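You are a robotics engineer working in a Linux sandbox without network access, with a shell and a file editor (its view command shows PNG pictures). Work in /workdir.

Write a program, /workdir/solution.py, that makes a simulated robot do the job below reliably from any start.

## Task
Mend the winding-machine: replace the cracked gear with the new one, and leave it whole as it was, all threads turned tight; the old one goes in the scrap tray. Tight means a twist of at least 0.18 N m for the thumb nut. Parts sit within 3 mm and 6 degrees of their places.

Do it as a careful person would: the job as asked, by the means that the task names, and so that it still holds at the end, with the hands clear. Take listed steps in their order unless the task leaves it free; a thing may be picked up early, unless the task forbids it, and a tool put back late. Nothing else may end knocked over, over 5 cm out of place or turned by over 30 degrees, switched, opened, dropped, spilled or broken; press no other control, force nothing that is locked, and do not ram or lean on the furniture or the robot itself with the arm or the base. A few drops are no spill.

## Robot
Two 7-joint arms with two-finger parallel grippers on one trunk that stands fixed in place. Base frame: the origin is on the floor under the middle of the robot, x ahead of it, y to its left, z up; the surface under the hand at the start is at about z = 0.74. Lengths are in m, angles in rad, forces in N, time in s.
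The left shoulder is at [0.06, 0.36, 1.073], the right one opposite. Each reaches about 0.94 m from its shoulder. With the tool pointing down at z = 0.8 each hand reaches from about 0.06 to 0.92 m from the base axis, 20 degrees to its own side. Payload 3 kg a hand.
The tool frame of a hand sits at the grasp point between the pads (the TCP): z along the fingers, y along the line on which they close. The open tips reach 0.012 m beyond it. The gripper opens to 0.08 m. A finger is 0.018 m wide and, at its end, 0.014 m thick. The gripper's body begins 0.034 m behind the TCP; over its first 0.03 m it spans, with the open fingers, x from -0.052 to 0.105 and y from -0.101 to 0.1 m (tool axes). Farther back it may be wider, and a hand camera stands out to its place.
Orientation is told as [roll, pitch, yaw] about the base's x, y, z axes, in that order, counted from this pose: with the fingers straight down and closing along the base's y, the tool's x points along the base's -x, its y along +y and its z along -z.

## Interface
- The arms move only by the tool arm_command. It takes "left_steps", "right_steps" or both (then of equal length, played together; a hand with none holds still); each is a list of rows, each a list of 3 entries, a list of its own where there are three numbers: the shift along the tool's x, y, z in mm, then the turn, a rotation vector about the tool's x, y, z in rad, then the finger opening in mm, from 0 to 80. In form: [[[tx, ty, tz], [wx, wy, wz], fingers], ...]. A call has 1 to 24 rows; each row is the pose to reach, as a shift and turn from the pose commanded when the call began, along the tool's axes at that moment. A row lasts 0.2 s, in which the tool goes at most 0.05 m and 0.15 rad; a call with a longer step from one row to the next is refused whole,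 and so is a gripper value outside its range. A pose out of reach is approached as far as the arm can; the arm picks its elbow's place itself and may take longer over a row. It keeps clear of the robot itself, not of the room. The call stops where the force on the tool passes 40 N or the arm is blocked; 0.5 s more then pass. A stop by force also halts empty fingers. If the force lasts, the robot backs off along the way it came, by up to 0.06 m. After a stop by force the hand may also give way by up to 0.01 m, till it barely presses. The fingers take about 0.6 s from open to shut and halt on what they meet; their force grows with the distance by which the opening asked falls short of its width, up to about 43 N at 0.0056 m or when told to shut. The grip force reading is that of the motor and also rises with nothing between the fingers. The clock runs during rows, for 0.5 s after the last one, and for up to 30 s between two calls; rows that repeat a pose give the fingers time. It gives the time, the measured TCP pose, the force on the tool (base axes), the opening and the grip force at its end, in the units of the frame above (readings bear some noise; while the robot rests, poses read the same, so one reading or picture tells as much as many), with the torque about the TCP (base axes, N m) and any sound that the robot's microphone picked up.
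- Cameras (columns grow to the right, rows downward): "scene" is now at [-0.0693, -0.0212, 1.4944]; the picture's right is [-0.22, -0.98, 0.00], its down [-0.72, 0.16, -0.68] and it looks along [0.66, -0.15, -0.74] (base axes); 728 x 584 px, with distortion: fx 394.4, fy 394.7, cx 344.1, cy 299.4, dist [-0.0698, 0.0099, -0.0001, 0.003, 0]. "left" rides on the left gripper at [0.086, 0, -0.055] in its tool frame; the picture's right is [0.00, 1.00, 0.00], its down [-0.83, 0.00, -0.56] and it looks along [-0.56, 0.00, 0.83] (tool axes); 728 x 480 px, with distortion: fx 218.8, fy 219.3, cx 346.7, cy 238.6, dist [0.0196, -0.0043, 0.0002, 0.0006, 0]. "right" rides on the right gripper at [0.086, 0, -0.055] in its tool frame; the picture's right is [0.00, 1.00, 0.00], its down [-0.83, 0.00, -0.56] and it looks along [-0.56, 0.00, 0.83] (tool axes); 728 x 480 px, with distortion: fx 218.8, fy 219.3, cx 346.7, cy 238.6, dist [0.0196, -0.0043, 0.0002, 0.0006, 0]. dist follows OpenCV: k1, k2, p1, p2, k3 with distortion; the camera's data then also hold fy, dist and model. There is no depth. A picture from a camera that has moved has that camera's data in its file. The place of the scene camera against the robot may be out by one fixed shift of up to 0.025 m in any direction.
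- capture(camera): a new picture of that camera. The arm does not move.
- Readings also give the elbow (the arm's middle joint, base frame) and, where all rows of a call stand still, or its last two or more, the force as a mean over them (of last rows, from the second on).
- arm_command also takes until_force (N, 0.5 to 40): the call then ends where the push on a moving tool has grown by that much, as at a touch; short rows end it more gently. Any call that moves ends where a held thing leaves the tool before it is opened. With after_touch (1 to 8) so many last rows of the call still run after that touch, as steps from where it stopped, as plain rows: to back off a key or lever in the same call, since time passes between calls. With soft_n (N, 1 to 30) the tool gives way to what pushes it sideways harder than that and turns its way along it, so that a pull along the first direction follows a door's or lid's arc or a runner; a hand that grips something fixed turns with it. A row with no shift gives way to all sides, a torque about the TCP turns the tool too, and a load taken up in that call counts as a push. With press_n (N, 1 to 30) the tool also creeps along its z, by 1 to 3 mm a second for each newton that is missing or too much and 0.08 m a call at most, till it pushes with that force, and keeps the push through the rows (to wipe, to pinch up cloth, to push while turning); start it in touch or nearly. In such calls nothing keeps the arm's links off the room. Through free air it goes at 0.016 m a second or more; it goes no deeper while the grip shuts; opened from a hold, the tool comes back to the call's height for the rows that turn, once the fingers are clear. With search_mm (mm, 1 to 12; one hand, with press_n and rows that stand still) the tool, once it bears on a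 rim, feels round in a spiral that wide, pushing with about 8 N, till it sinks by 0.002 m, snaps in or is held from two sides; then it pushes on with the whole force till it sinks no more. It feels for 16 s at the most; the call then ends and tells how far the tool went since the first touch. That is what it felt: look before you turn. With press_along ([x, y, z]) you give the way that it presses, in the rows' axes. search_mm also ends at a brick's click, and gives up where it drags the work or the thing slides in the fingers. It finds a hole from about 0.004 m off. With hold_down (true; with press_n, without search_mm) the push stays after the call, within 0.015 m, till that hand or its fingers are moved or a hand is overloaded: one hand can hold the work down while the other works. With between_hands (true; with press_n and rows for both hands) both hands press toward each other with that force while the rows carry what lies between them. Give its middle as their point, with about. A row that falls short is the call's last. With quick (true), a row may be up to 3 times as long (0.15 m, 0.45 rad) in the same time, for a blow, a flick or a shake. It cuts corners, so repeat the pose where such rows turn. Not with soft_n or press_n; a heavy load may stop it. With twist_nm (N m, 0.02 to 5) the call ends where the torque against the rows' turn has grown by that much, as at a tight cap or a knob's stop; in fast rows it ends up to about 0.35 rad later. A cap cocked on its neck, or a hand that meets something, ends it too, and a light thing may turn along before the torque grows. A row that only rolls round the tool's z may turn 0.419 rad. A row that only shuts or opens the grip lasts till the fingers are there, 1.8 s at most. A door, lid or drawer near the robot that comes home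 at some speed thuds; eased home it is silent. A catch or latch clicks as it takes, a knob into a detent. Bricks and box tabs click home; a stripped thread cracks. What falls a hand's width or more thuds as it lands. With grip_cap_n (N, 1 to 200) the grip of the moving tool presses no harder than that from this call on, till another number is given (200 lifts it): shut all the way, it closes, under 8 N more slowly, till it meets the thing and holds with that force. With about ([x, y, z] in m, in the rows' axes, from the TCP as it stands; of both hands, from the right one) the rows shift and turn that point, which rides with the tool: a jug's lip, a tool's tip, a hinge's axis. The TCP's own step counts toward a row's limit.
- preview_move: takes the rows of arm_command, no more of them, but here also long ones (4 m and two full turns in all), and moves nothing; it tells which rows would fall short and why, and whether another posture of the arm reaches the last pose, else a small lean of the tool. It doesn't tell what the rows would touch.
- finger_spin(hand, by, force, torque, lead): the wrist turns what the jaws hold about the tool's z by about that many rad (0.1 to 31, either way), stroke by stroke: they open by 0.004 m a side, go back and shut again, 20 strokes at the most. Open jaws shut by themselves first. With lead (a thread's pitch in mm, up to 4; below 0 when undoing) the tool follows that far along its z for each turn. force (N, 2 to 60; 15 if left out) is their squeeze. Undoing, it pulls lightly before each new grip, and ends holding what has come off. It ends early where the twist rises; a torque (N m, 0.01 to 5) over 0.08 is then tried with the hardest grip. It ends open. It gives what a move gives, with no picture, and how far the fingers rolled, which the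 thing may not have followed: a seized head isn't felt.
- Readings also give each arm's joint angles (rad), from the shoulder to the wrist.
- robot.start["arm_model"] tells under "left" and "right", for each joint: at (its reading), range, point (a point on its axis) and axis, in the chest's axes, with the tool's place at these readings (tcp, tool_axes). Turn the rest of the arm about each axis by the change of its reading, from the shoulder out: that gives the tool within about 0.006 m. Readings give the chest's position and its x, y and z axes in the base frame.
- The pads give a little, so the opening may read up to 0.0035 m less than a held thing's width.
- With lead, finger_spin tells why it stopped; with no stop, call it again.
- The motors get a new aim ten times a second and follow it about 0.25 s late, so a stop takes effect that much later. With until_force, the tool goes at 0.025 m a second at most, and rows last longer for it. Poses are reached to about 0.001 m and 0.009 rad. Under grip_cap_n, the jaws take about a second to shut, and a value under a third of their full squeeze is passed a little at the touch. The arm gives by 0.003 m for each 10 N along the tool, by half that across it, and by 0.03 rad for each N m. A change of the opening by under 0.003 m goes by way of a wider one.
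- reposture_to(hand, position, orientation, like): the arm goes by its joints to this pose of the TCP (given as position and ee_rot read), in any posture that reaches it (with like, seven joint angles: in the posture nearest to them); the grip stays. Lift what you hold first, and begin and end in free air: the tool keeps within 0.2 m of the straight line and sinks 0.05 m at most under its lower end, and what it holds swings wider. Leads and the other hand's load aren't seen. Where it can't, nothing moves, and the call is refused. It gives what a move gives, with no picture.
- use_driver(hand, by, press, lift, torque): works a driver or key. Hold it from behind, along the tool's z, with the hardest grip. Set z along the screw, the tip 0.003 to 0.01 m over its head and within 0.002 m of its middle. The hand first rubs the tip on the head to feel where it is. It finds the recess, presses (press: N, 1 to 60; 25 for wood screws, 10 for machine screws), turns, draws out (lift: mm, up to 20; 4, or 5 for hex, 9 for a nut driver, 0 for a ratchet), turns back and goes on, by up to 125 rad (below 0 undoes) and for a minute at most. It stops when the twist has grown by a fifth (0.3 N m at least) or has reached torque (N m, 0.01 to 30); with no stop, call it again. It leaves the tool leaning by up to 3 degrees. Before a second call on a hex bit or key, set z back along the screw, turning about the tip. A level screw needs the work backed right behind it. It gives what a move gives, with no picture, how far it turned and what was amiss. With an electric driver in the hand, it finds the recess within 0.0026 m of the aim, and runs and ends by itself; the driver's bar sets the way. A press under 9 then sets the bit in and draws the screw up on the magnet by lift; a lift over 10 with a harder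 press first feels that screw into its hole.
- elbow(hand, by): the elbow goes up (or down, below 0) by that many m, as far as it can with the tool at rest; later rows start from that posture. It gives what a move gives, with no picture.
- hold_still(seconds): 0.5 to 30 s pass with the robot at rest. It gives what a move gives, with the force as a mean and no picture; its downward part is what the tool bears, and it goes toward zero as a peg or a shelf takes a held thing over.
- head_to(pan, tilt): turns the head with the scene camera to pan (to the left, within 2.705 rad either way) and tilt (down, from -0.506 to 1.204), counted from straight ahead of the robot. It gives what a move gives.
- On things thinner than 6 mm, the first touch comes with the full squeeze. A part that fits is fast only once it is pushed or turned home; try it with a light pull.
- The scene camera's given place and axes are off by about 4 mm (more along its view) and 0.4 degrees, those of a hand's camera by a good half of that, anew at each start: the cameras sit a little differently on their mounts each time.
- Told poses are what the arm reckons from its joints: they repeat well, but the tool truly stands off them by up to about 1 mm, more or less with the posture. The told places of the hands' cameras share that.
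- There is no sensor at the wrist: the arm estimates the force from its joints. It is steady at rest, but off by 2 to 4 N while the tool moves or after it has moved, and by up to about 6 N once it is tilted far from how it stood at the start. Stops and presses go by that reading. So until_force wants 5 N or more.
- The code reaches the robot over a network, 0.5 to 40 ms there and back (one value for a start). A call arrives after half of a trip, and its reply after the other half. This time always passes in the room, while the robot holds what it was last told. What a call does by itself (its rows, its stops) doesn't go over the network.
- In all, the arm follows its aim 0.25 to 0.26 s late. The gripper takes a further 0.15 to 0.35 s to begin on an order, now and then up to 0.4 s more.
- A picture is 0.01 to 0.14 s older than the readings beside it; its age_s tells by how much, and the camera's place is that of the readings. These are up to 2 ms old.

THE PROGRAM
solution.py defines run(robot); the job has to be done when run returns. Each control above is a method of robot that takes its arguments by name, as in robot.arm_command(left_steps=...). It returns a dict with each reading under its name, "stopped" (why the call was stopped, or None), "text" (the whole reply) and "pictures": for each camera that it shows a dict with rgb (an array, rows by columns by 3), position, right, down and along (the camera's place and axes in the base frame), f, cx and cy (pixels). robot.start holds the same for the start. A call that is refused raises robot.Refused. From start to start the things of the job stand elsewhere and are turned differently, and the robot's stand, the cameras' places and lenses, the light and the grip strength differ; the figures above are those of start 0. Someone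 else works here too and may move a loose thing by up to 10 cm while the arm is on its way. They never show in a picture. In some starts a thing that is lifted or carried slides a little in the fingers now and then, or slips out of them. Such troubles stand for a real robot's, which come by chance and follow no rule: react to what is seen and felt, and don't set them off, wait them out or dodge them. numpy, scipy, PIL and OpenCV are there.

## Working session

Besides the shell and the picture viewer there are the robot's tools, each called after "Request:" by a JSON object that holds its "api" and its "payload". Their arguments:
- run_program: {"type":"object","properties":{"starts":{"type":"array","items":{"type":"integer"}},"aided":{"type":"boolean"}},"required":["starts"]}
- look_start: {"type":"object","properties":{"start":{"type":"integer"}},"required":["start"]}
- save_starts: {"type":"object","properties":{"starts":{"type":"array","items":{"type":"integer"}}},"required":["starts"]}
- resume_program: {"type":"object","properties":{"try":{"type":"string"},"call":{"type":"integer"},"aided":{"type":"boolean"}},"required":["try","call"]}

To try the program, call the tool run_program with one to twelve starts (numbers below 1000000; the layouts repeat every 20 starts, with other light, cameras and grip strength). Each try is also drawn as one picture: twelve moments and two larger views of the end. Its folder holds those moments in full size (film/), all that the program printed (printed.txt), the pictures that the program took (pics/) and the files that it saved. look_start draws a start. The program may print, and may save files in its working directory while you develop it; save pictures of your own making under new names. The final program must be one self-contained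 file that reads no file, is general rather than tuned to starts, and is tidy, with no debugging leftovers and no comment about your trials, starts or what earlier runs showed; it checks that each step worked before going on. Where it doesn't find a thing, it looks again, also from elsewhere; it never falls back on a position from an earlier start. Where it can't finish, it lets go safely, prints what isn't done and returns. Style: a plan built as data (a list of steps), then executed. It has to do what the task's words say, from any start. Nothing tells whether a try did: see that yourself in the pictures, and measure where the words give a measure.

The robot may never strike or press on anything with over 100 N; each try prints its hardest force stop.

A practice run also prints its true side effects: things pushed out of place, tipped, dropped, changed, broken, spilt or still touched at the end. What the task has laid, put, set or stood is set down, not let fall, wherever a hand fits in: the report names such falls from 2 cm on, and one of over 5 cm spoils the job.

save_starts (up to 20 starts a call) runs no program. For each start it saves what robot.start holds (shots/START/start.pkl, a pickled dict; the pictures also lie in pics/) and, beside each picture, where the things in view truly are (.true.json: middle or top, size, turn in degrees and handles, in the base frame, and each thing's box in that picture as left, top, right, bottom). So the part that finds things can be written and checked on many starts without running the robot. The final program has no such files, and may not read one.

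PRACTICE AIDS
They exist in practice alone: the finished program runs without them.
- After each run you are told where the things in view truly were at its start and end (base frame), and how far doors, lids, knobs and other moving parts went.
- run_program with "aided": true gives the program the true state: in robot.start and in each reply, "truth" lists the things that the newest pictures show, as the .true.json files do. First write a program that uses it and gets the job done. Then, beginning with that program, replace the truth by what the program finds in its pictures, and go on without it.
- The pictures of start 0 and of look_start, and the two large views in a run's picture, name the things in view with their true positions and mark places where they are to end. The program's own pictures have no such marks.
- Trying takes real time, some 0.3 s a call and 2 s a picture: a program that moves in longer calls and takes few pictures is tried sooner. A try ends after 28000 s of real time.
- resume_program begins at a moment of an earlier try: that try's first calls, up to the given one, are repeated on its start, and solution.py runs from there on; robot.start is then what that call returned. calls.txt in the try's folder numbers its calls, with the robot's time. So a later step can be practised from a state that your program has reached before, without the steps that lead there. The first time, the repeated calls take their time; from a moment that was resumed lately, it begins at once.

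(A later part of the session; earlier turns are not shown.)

View /workdir/v/scenes1.png

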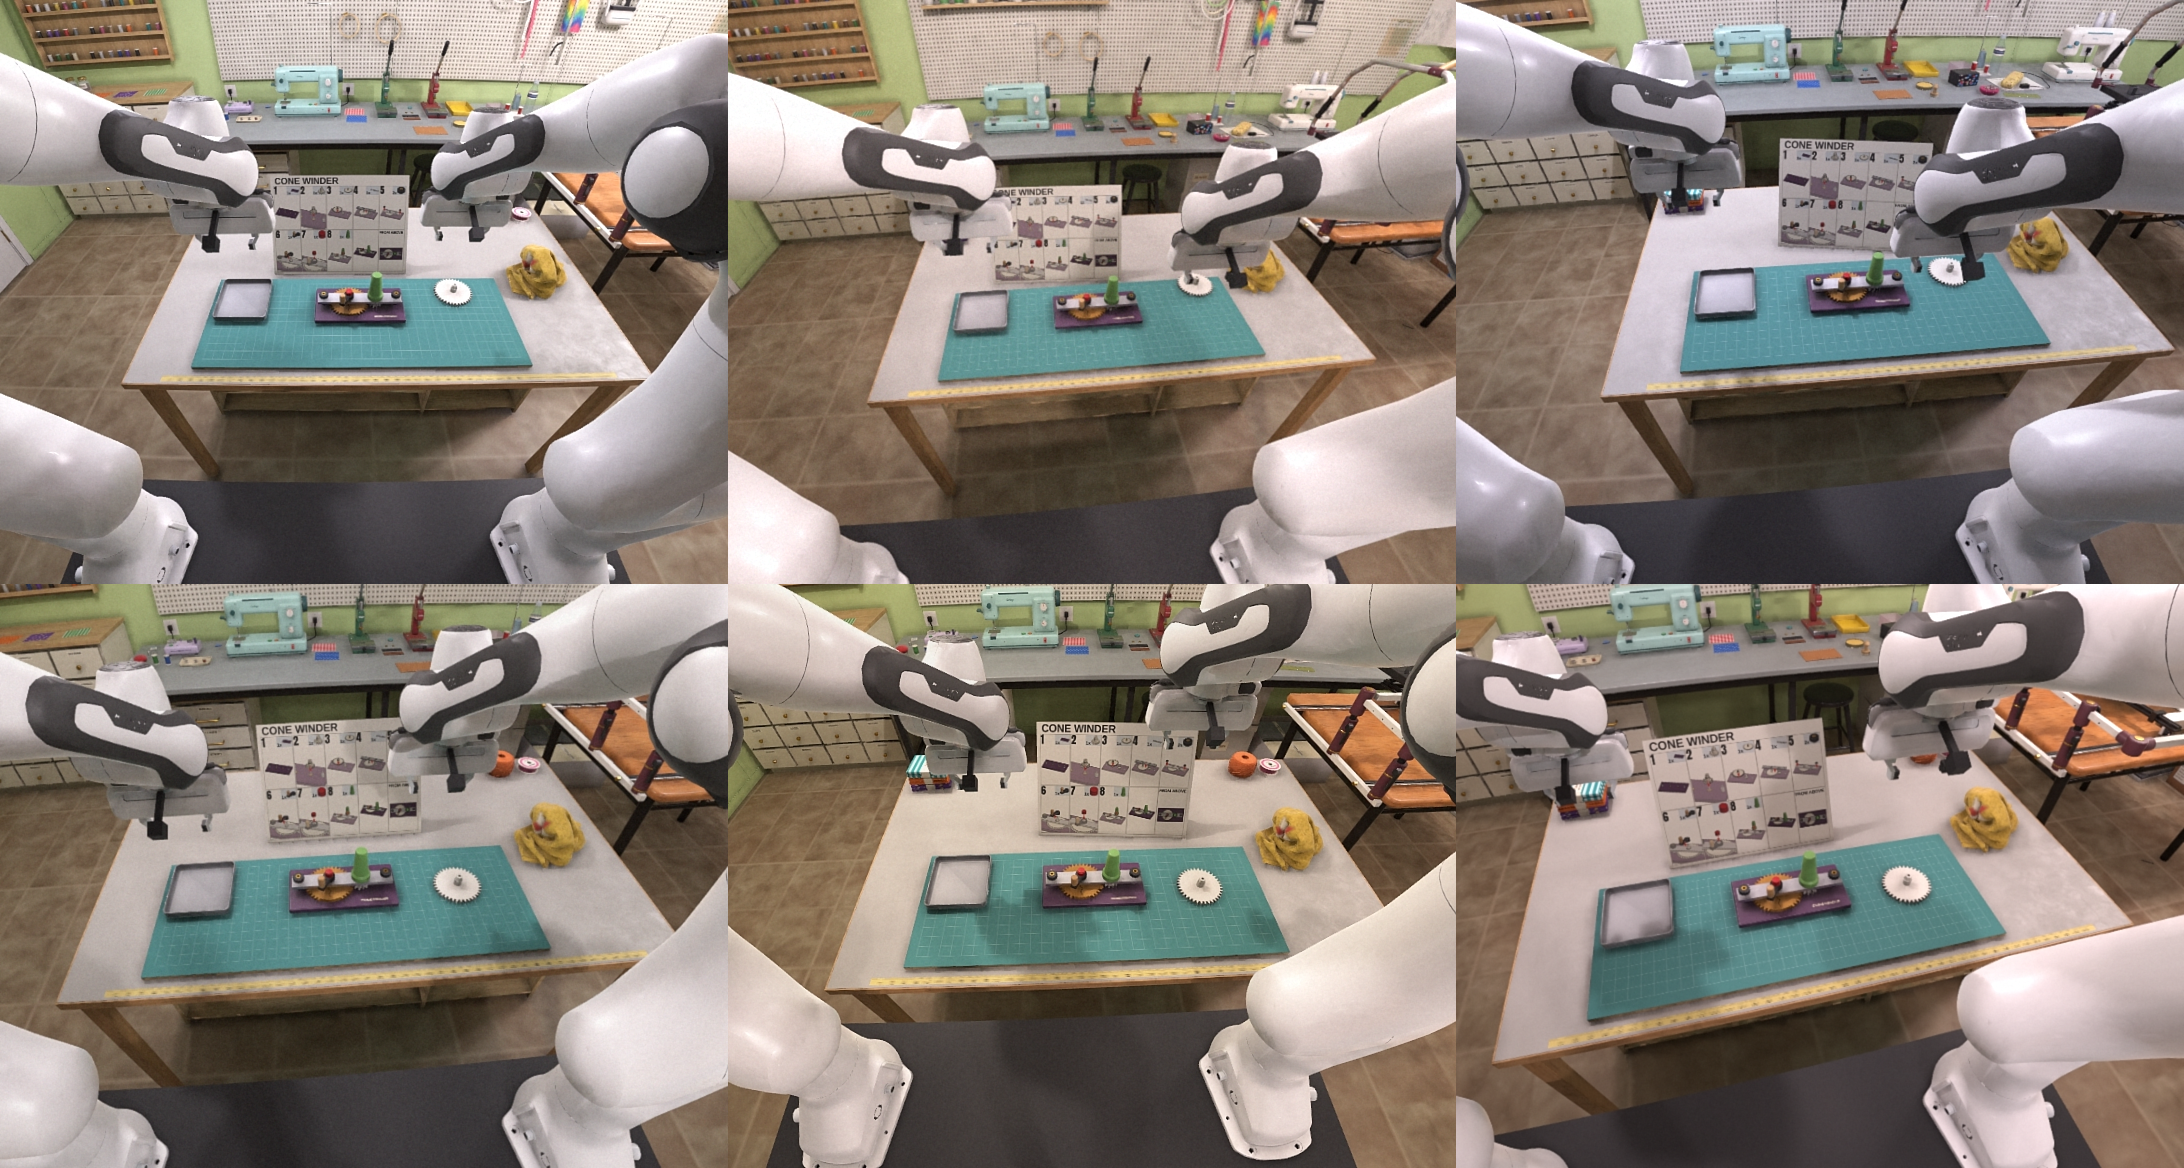

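```bash
cd /workdir && mkdir -p dev && cat > dev/base.py <<'EOF'
import numpy as np, cv2, pickle
from scipy.spatial.transform import Rotation as Rot
R0=np.diag([-1.,1.,-1.])
def rot(yaw=0,pitch=0,roll=0): return Rot.from_euler('xyz',[roll,pitch,yaw]).as_matrix()@R0
class Arm:
    def __init__(s,robot,side):
        s.r=robot; s.side=side; s.take(robot.start); s.cp=s.p.copy(); s.cR=s.R.copy(); s.g=80 if s.w>0.078 else (0 if s.gf>5 else s.w*1000)
    def take(s,o):
        s.o=o; h=s.side
        s.p=np.array(o[h+'_position']); e=o[h+'_ee_rot']; s.e=e; s.R=rot(e[2],e[1],e[0]); s.w=o[h+'_gripper_width']; s.f=np.array(o[h+'_ft_force']); s.gf=o[h+'_grip_force']; s.t=o[h+'_wrist_torque']
    def show(s,tag=''):
        extra=[l for l in s.o['text'].split('\n') if not l.startswith(('left_','right_','chest','head','time_s'))]
        print(tag,'t',s.o['time_s'],'p',s.p,'e',s.e,'f',s.f,'tq',s.t,'w',s.w,'gf',s.gf,'stop',s.o['stopped'],extra)
    def sync(s): s.cp=s.p.copy(); s.cR=s.R.copy()
    def go(s,p=None,R=None,g=None,v=0.045,w=0.14,hold=0,**kw):
        p=s.cp if p is None else np.array(p,float); R=s.cR if R is None else R
        if g is not None: s.g=g
        while True:
            d=s.cR.T@(p-s.cp); rv=Rot.from_matrix(s.cR.T@R).as_rotvec()
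            n=max(1,int(np.ceil(max(np.linalg.norm(d)/v,np.linalg.norm(rv)/w))))
            m=min(n,24-hold)
            rows=[[list(d*1000*(i+1)/n),list(rv*(i+1)/n),s.g] for i in range(m)]
            rows+= [rows[-1]]*hold
            o=s.r.arm_command(**{s.side+'_steps':rows},**kw); s.take(o)
            s.cp=s.cp+s.cR@d*m/n; s.cR=s.cR@Rot.from_rotvec(rv*m/n).as_matrix()
            if o['stopped'] or 'press_n' in kw: s.sync(); return o
            if m==n: return o
    def snap(s,name,cam=None):
        cam=cam or s.side
        o=s.r.capture(camera=cam); pic=o['pictures'][cam]
        pic['tcp']=s.p; pic['R']=s.R; pic['w']=s.w; pic['truth']=o.get('truth')
        pickle.dump(pic,open(name+'.pkl','wb')); cv2.imwrite(name+'.png',pic['rgb'][:,:,::-1]); return o
def truth(o,name):
    t=o['truth']
    if isinstance(t,dict): t=t['things']
    return [x for x in t if x['name']==name and 'centre' in x]
EOF
cat > dev/e1.py <<'EOF'
def run(robot):
    a=Arm(robot,'right'); l=Arm(robot,'left')
    print(robot.start['truth'])
    B=np.array(truth(robot.start,'winder base')[0]['centre'])
    l.go([0.45,0.40,1.1])
    for i,dy in enumerate([-0.14,-0.05,0.05,0.14]):
        a.go([B[0]+0.11,B[1]+dy,0.93],rot(0,-0.5)); a.show('leaf'); a.snap(f'leafU{i}')
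    a.go([B[0]+0.08,B[1]+0.14,0.95],rot(0,0))
    for i,dy in enumerate([0.14,0.05,-0.05,-0.14]):
        a.go([B[0]+0.13,B[1]+dy,0.885],rot(0,-0.15)); a.show('leaf'); a.snap(f'leafL{i}')
    a.go([B[0],B[1]-0.14,0.95],rot(0,0))
    for i,dy in enumerate([-0.1,-0.043,0.03,0.1]):
        a.go([B[0]+0.05,B[1]+dy,0.90],rot(0,0)); a.show('top'); a.snap(f'top{i}')
    a.go([B[0]-0.09,B[1]+0.1,0.92])
    for i,dy in enumerate([0.1,0.03,-0.043,-0.1]):
        a.go([B[0]-0.09,B[1]+dy,0.80],rot(0,0)); a.show('side'); a.snap(f'side{i}')
    G=np.array(truth(robot.start,'gear')[0]['centre'])
    a.go([B[0]-0.09,B[1]-0.1,0.92])
    a.go([G[0]+0.07,G[1],0.92]); a.go([G[0]+0.07,G[1],0.81]); a.snap('gear0')
    a.go([G[0],G[1],0.81]); o=a.snap('gear1')
    print(o['text']); print(o.keys()); print(a.o.keys()); print(a.o['text'])
EOF
cat dev/base.py dev/e1.py > solution.py
```

```text
(no output)
```

Request:
{"api": "run_program", "payload": {"starts": [0], "aided": true}}

```text
start 0: the program ran to its end; ended at 29 s after 42 calls; force stops 0; side effects: none; picture: runs/002_start0/film.png
truly, at the start (base frame, m): pinion middle [0.585, -0.193, 0.786], turned -75.0 degrees; gear middle [0.586, -0.483, 0.768], turned 34.0 degrees; gear bridge middle [0.585, -0.15, 0.787], turned -90.0 degrees; crank middle [0.571, -0.112, 0.813], turned 150.0 degrees; winding cone middle [0.585, -0.193, 0.834], turned -75.0 degrees; axle cap middle [0.585, -0.12, 0.811], turned -90.0 degrees; thumb nut middle [0.585, -0.05, 0.799], turned -90.0 degrees; thumb nut middle [0.585, -0.25, 0.799], turned -90.0 degrees; cracked gear middle [0.588, -0.12, 0.786], turned -90.0 degrees; scrap tray top [0.61, 0.185, 0.755], turned -90.0 degrees; winder base middle [0.585, -0.15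, 0.782], turned -90.0 degrees; scrap tray middle [0.61, 0.185, 0.761], turned -90.0 degrees; project board middle [0.545, -0.15, 0.745], turned -90.0 degrees; winder leaflet middle [0.842, -0.149, 0.873], turned -87.0 degrees
truly, at the end (base frame, m): pinion middle [0.585, -0.193, 0.786], turned -75.0 degrees; gear middle [0.528, -0.498, 0.768], turned 34.0 degrees; gear bridge middle [0.585, -0.15, 0.787], turned -90.0 degrees; crank middle [0.571, -0.112, 0.813], turned 150.0 degrees; winding cone middle [0.585, -0.193, 0.834], turned -75.0 degrees; axle cap middle [0.585, -0.12, 0.811], turned -90.0 degrees; thumb nut middle [0.585, -0.05, 0.799], turned -90.0 degrees; thumb nut middle [0.585, -0.25, 0.799], turned -90.0 degrees; cracked gear middle [0.588, -0.12, 0.786], turned -90.0 degrees; scrap tray top [0.61, 0.185, 0.755], turned -90.0 degrees; yellow t-shirt middle [0.723, -0.721, 0.772], its own corners (two of the hem, then the upper outer ends) [[0.644, -0.726, 0.741], [0.716, -0.717, 0.741], [0.772, -0.819, 0.741], [0.668, -0.644, 0.741]], the middle of its top edge [0.807, -0.743, 0.745], 20% lying open; winder base middle [0.585, -0.15, 0.782], turned -90.0 degrees; project board middle [0.545, -0.15, 0.745], turned -90.0 degrees; winder leaflet middle [0.842, -0.149, 0.873], turned -87.0 degrees; scrap tray middle [0.61, 0.185, 0.761], turned -90.0 degrees
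02, 0.0] f [ 0.1  0.2 -0.4] tq [0.02, 0.14, 0.0] w 0.08 gf 0.1 stop None ["right joints allow a turn about the tool's z of: [2.269, -4.538]"]
top t 17.9 p [ 0.635  -0.0508  0.9   ] e [-0.003, -0.002, 0.0] f [-0.4 -1.4  0. ] tq [0.24, -0.02, 0.05] w 0.08 gf 0.0 stop None ["right joints allow a turn about the tool's z of: [2.094, -4.712]"]
side t 20.4 p [ 0.4945 -0.0501  0.8003] e [0.0, -0.002, 0.0] f [-0.1 -0.9  1. ] tq [0.09, -0.02, 0.06] w 0.08 gf 0.0 stop None ["right joints allow a turn about the tool's z of: [2.094, -4.887]"]
side t 21.4 p [ 0.4944 -0.1196  0.7999] e [0.003, -0.003, 0.001] f [-0.6  1.1  0.2] tq [-0.12, -0.09, 0.24] w 0.08 gf 0.1 stop None ["right joints allow a turn about the tool's z of: [2.269, -4.887]"]
side t 22.3 p [ 0.4941 -0.1933  0.8005] e [0.003, -0.003, 0.001] f [-0.2  0.  -0.4] tq [-0.04, -0.07, 0.14] w 0.08 gf 0.2 stop None ["right joints allow a turn about the tool's z of: [2.443, -4.712]"]
side t 23.3 p [ 0.4944 -0.2501  0.8008] e [0.002, -0.002, 0.001] f [-0.7  1.8 -0.4] tq [-0.07, 0.01, -0.06] w 0.08 gf 0.0 stop None ["right joints allow a turn about the tool's z of: [2.618, -4.712]"]
taken
dict_keys(['stopped', 'text', 'taken', 'truth', 'pictures'])
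dict_keys(['stopped', 'text', 'time_s', 'left_position', 'left_ee_rot', 'left_ft_force', 'left_wrist_torque', 'left_gripper_width', 'left_grip_force', 'left_joint angles', 'left_elbow', 'right_position', 'right_ee_rot', 'right_ft_force', 'right_wrist_torque', 'right_gripper_width', 'right_grip_force', 'right_joint angles', 'right_elbow', "right joints allow a turn about the tool's z of", 'chest position', 'chest axes', 'head pan, tilt', 'truth', 'pictures'])
time_s: 28.6
left_position: [0.4507, 0.4002, 1.1001]
left_ee_rot: [0.0, 0.002, 0.0]
left_ft_force: [0.2, -0.1, -0.8]
left_wrist_torque: [-0.01, -0.06, -0.05]
left_gripper_width: 0.08
left_grip_force: 0.0
left_joint angles: [0.079, -0.508, -0.162, 2.494, -0.087, 1.152, -0.028]
left_elbow: [-0.0211, 0.3801, 1.3889]
right_position: [0.5854, -0.4828, 0.8106]
right_ee_rot: [-0.002, -0.005, 0.002]
right_ft_force: [0.5, 0.3, 0.7]
right_wrist_torque: [-0.05, -0.05, 0.12]
right_gripper_width: 0.08
right_grip_force: 0.1
right_joint angles: [-0.08, 0.436, -0.136, 2.253, 0.131, 0.454, -0.323]
right_elbow: [0.2661, -0.3881, 1.3251]
right joints allow a turn about the tool's z of: [2.967, -4.189]
chest position: [0.0001, 0.0, 1.073]
chest axes: [[1.0, 0.0, -0.0001], [0.0, 1.0, 0.0], [0.0001, 0.0, 1.0]]
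head pan, tilt: [-0.22, 0.827]
```

```bash
cd /workdir && ls runs/002_start0 runs/002_start0/pics | head -120; cat runs/002_start0/calls.txt | cut -c1-200 | head -20; cat > dev/mont.py <<'EOF'
import sys,cv2,numpy as np
# mont.py out cols scale rot180 crop(x0,y0,x1,y1 or -) files...
out,cols,sc,r180,crop=sys.argv[1],int(sys.argv[2]),float(sys.argv[3]),int(sys.argv[4]),sys.argv[5]
ims=[]
for f in sys.argv[6:]:
    im=cv2.imread(f)
    if crop!='-':
        x0,y0,x1,y1=map(int,crop.split(',')); im=im[y0:y1,x0:x1]
    if r180: im=im[::-1,::-1]
    im=cv2.resize(im,None,fx=sc,fy=sc,interpolation=cv2.INTER_CUBIC if sc>1 else cv2.INTER_AREA)
    lab=f.replace('runs/','').replace('.png','')[-34:]
    cv2.putText(im,lab,(3,12),0,0.42,(0,0,0),3);cv2.putText(im,lab,(3,12),0,0.42,(0,255,255),1)
    ims.append(im)
H=max(i.shape[0] for i in ims);W=max(i.shape[1] for i in ims)
ims=[np.pad(i,((0,H-i.shape[0]),(0,W-i.shape[1]),(0,0))) for i in ims]
while len(ims)%cols: ims.append(np.zeros_like(ims[0]))
cv2.imwrite(out,np.vstack([np.hstack(ims[i:i+cols]) for i in range(0,len(ims),cols)]))
EOF
R=runs/002_start0; python3 dev/mont.py v/a.png 2 1.4 1 - $R/leafU{0,1,2,3}.png;  python3 dev/mont.py v/b.png 2 1.4 1 - $R/leafL{0,1,2,3}.png; python3 dev/mont.py v/c.png 2 2 1 100,0,600,330 $R/top{1,2}.png $R/side{1,2}.png
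```

```text
runs/002_start0:
calls.txt
film
film.png
gear0.pkl
gear0.png
gear1.pkl
gear1.png
leafL0.pkl
leafL0.png
leafL1.pkl
leafL1.png
leafL2.pkl
leafL2.png
leafL3.pkl
leafL3.png
leafU0.pkl
leafU0.png
leafU1.pkl
leafU1.png
leafU2.pkl
leafU2.png
leafU3.pkl
leafU3.png
pics
printed.txt
side0.pkl
side0.png
side1.pkl
side1.png
side2.pkl
side2.png
side3.pkl
side3.png
solution.py
top0.pkl
top0.png
top1.pkl
top1.png
top2.pkl
top2.png
top3.pkl
top3.png

runs/002_start0/pics:
000_left.json
000_left.png
000_right.json
000_right.png
000_scene.json
000_scene.png
003_right.json
003_right.png
005_right.json
005_right.png
008_right.json
008_right.png
010_right.json
010_right.png
013_right.json
013_right.png
015_right.json
015_right.png
018_right.json
018_right.png
020_right.json
020_right.png
023_right.json
023_right.png
025_right.json
025_right.png
028_right.json
028_right.png
030_right.json
030_right.png
033_right.json
033_right.png
035_right.json
035_right.png
038_right.json
038_right.png
040_right.json
040_right.png
045_right.json
045_right.png
047_right.json
047_right.png
1 1.8 s arm_command
2 3.2 s arm_command
3 3.3 s capture
4 4.4 s arm_command
5 4.4 s capture
6 5.6 s arm_command
7 5.6 s capture
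8 6.8 s arm_command
9 6.8 s capture
10 8.1 s arm_command
11 9.2 s arm_command
12 9.2 s capture
13 10.4 s arm_command
14 10.4 s capture
15 11.6 s arm_command
16 11.6 s capture
17 12.5 s arm_command
18 12.6 s capture
19 13.9 s arm_command
20 14.8 s arm_command
```

View /workdir/v/a.png

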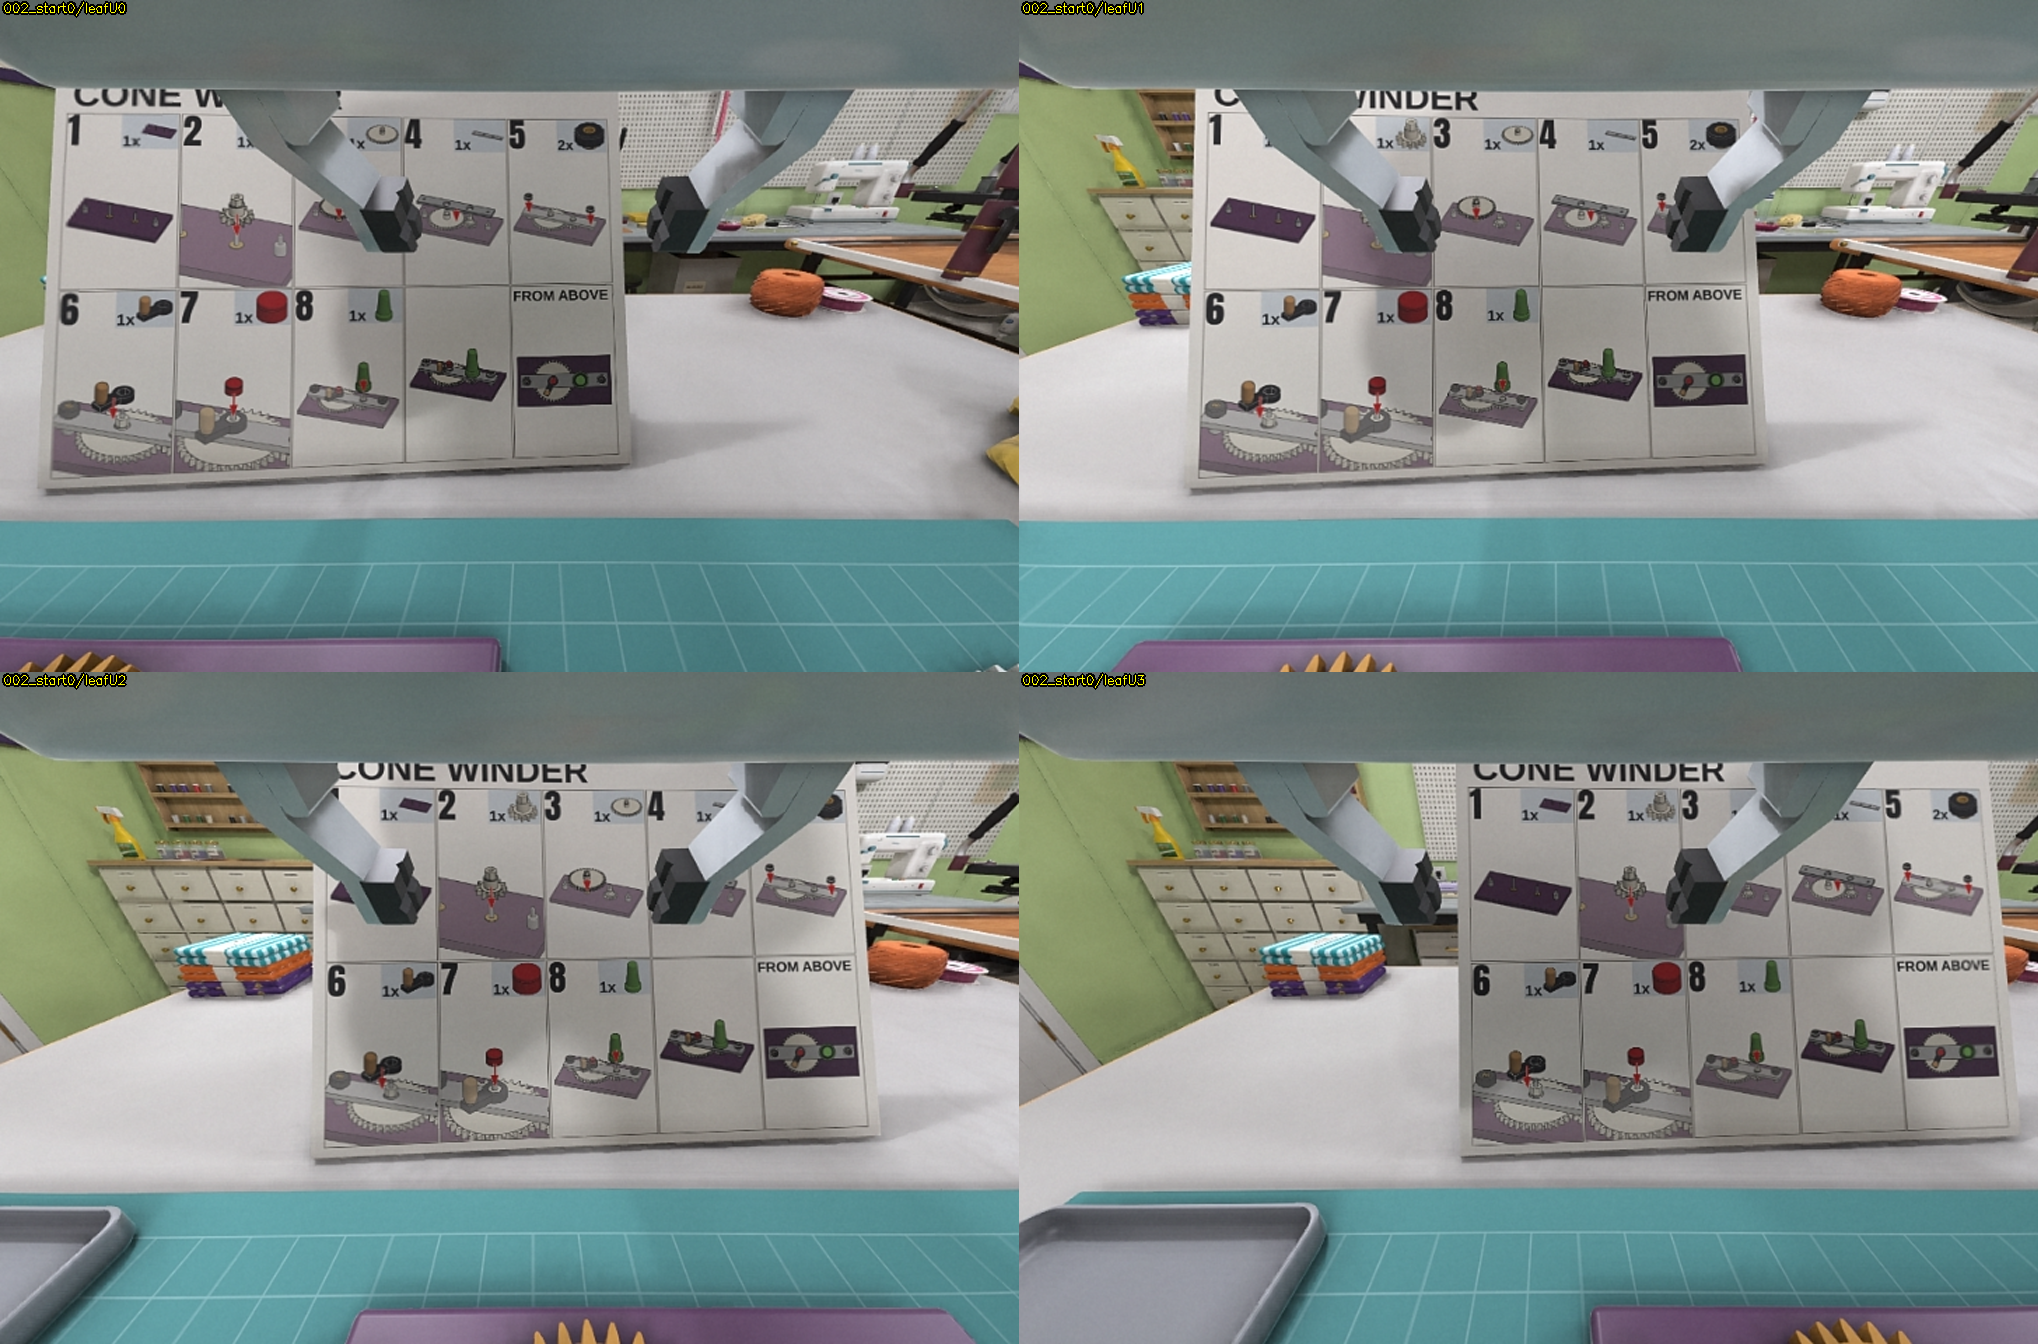

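View /workdir/v/c.png

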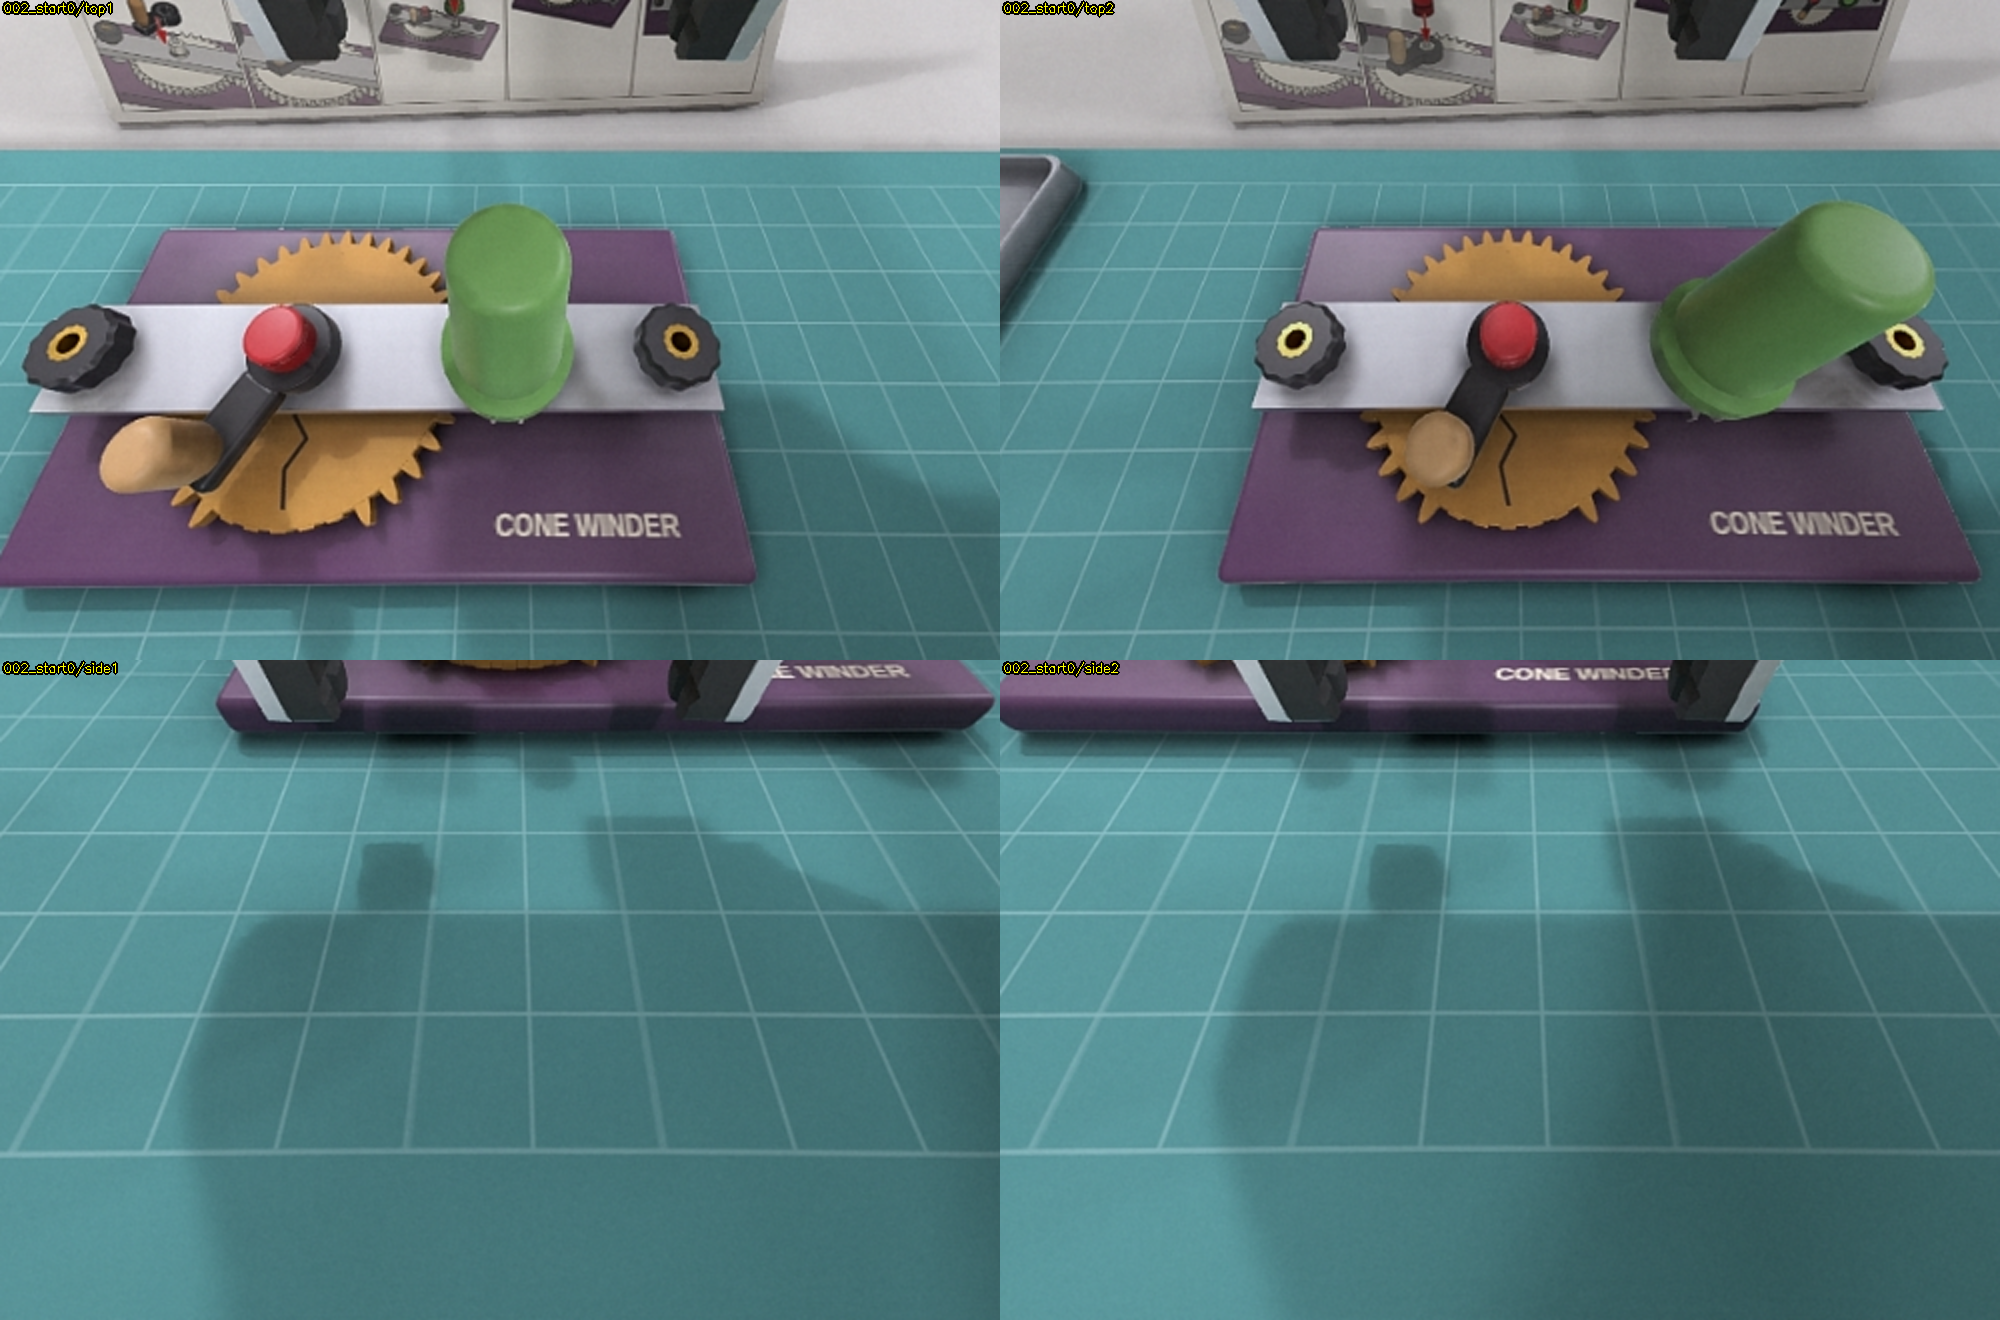

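```bash
cd /workdir && R=runs/002_start0; python3 dev/mont.py v/c.png 1 4 1 150,280,560,420 $R/side{0,1,2}.png; python3 dev/mont.py v/d.png 2 3 1 150,0,480,330 $R/gear{0,1}.png; head -c 2500 $R/printed.txt
```

```text
[{'name': 'pinion', 'centre': [0.585, -0.193, 0.786], 'size': [0.041, 0.041, 0.035], 'yaw': -75.0, 'tilt': 0, 'foot_top_z': [0.769, 0.804]}, {'name': 'gear', 'centre': [0.586, -0.483, 0.768], 'size': [0.113, 0.113, 0.035], 'yaw': 34.0, 'tilt': 0, 'foot_top_z': [0.751, 0.786]}, {'name': 'gear bridge', 'centre': [0.585, -0.15, 0.787], 'size': [0.232, 0.036, 0.008], 'yaw': -90.0, 'tilt': 0, 'foot_top_z': [0.783, 0.791]}, {'name': 'crank', 'centre': [0.571, -0.112, 0.813], 'size': [0.055, 0.028, 0.04], 'yaw': 150.0, 'tilt': 3, 'foot_top_z': [0.791, 0.834]}, {'name': 'winding cone', 'centre': [0.585, -0.193, 0.834], 'size': [0.044, 0.045, 0.082], 'yaw': -75.0, 'tilt': 0, 'foot_top_z': [0.793, 0.875]}, {'name': 'axle cap', 'centre': [0.585, -0.12, 0.811], 'size': [0.018, 0.018, 0.013], 'yaw': -90.0, 'tilt': 0, 'foot_top_z': [0.805, 0.818]}, {'name': 'thumb nut', 'centre': [0.585, -0.05, 0.799], 'size': [0.026, 0.026, 0.016], 'yaw': -90.0, 'tilt': 0, 'foot_top_z': [0.791, 0.807]}, {'name': 'thumb nut', 'centre': [0.585, -0.25, 0.799], 'size': [0.026, 0.026, 0.016], 'yaw': -90.0, 'tilt': 0, 'foot_top_z': [0.791, 0.807]}, {'name': 'cracked gear', 'centre': [0.588, -0.12, 0.786], 'size': [0.113, 0.108, 0.035], 'yaw': -90.0, 'tilt': 0, 'foot_top_z': [0.769, 0.804]}, {'name': 'scrap tray', 'top': [0.61, 0.185, 0.755], 'size': [0.14, 0.15], 'yaw': -90.0}, {'name': 'winder base', 'centre': [0.585, -0.15, 0.782], 'size': [0.25, 0.13, 0.062], 'yaw': -90.0, 'tilt': 0, 'foot_top_z': [0.751, 0.813]}, {'name': 'scrap tray', 'centre': [0.61, 0.185, 0.761], 'size': [0.15, 0.16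, 0.02], 'yaw': -90.0, 'tilt': 0, 'foot_top_z': [0.751, 0.771]}, {'name': 'project board', 'centre': [0.545, -0.15, 0.745], 'size': [0.86, 0.33, 0.011], 'yaw': -90.0, 'tilt': 0, 'foot_top_z': [0.74, 0.751]}, {'name': 'winder leaflet', 'centre': [0.842, -0.149, 0.873], 'size': [0.42, 0.193, 0.265], 'yaw': -87.0, 'tilt': 0, 'foot_top_z': [0.74, 1.005]}]
leaf t 3.2 p [ 0.6953 -0.2896  0.9302] e [0.001, -0.496, 0.0] f [-1.2  0.2  3.1] tq [0.02, -0.01, 0.2] w 0.08 gf 0.0 stop None ["right joints allow a turn about the tool's z of: [2.793, -4.538]"]
leaf t 4.4 p [ 0.6953 -0.2     0.9299] e [0.0, -0.497, 0.0] f [ 0.2 -0.9  1.3] tq [-0.01, 0.1, 0.23] w 0.08 gf 0.1 stop None ["right joints allow a turn about the tool's z of: [2.618, -4.712]"]
leaf t 5.6 p [ 0.6949 -0.1006  0.9302] e [0.0, -0.496, -0.002] f [-0.4 -0.3  1.2] tq [0.12, -0.14, 0.23] w 0.08 gf 0.0 stop None ["right joints allow a turn about the tool's z
```

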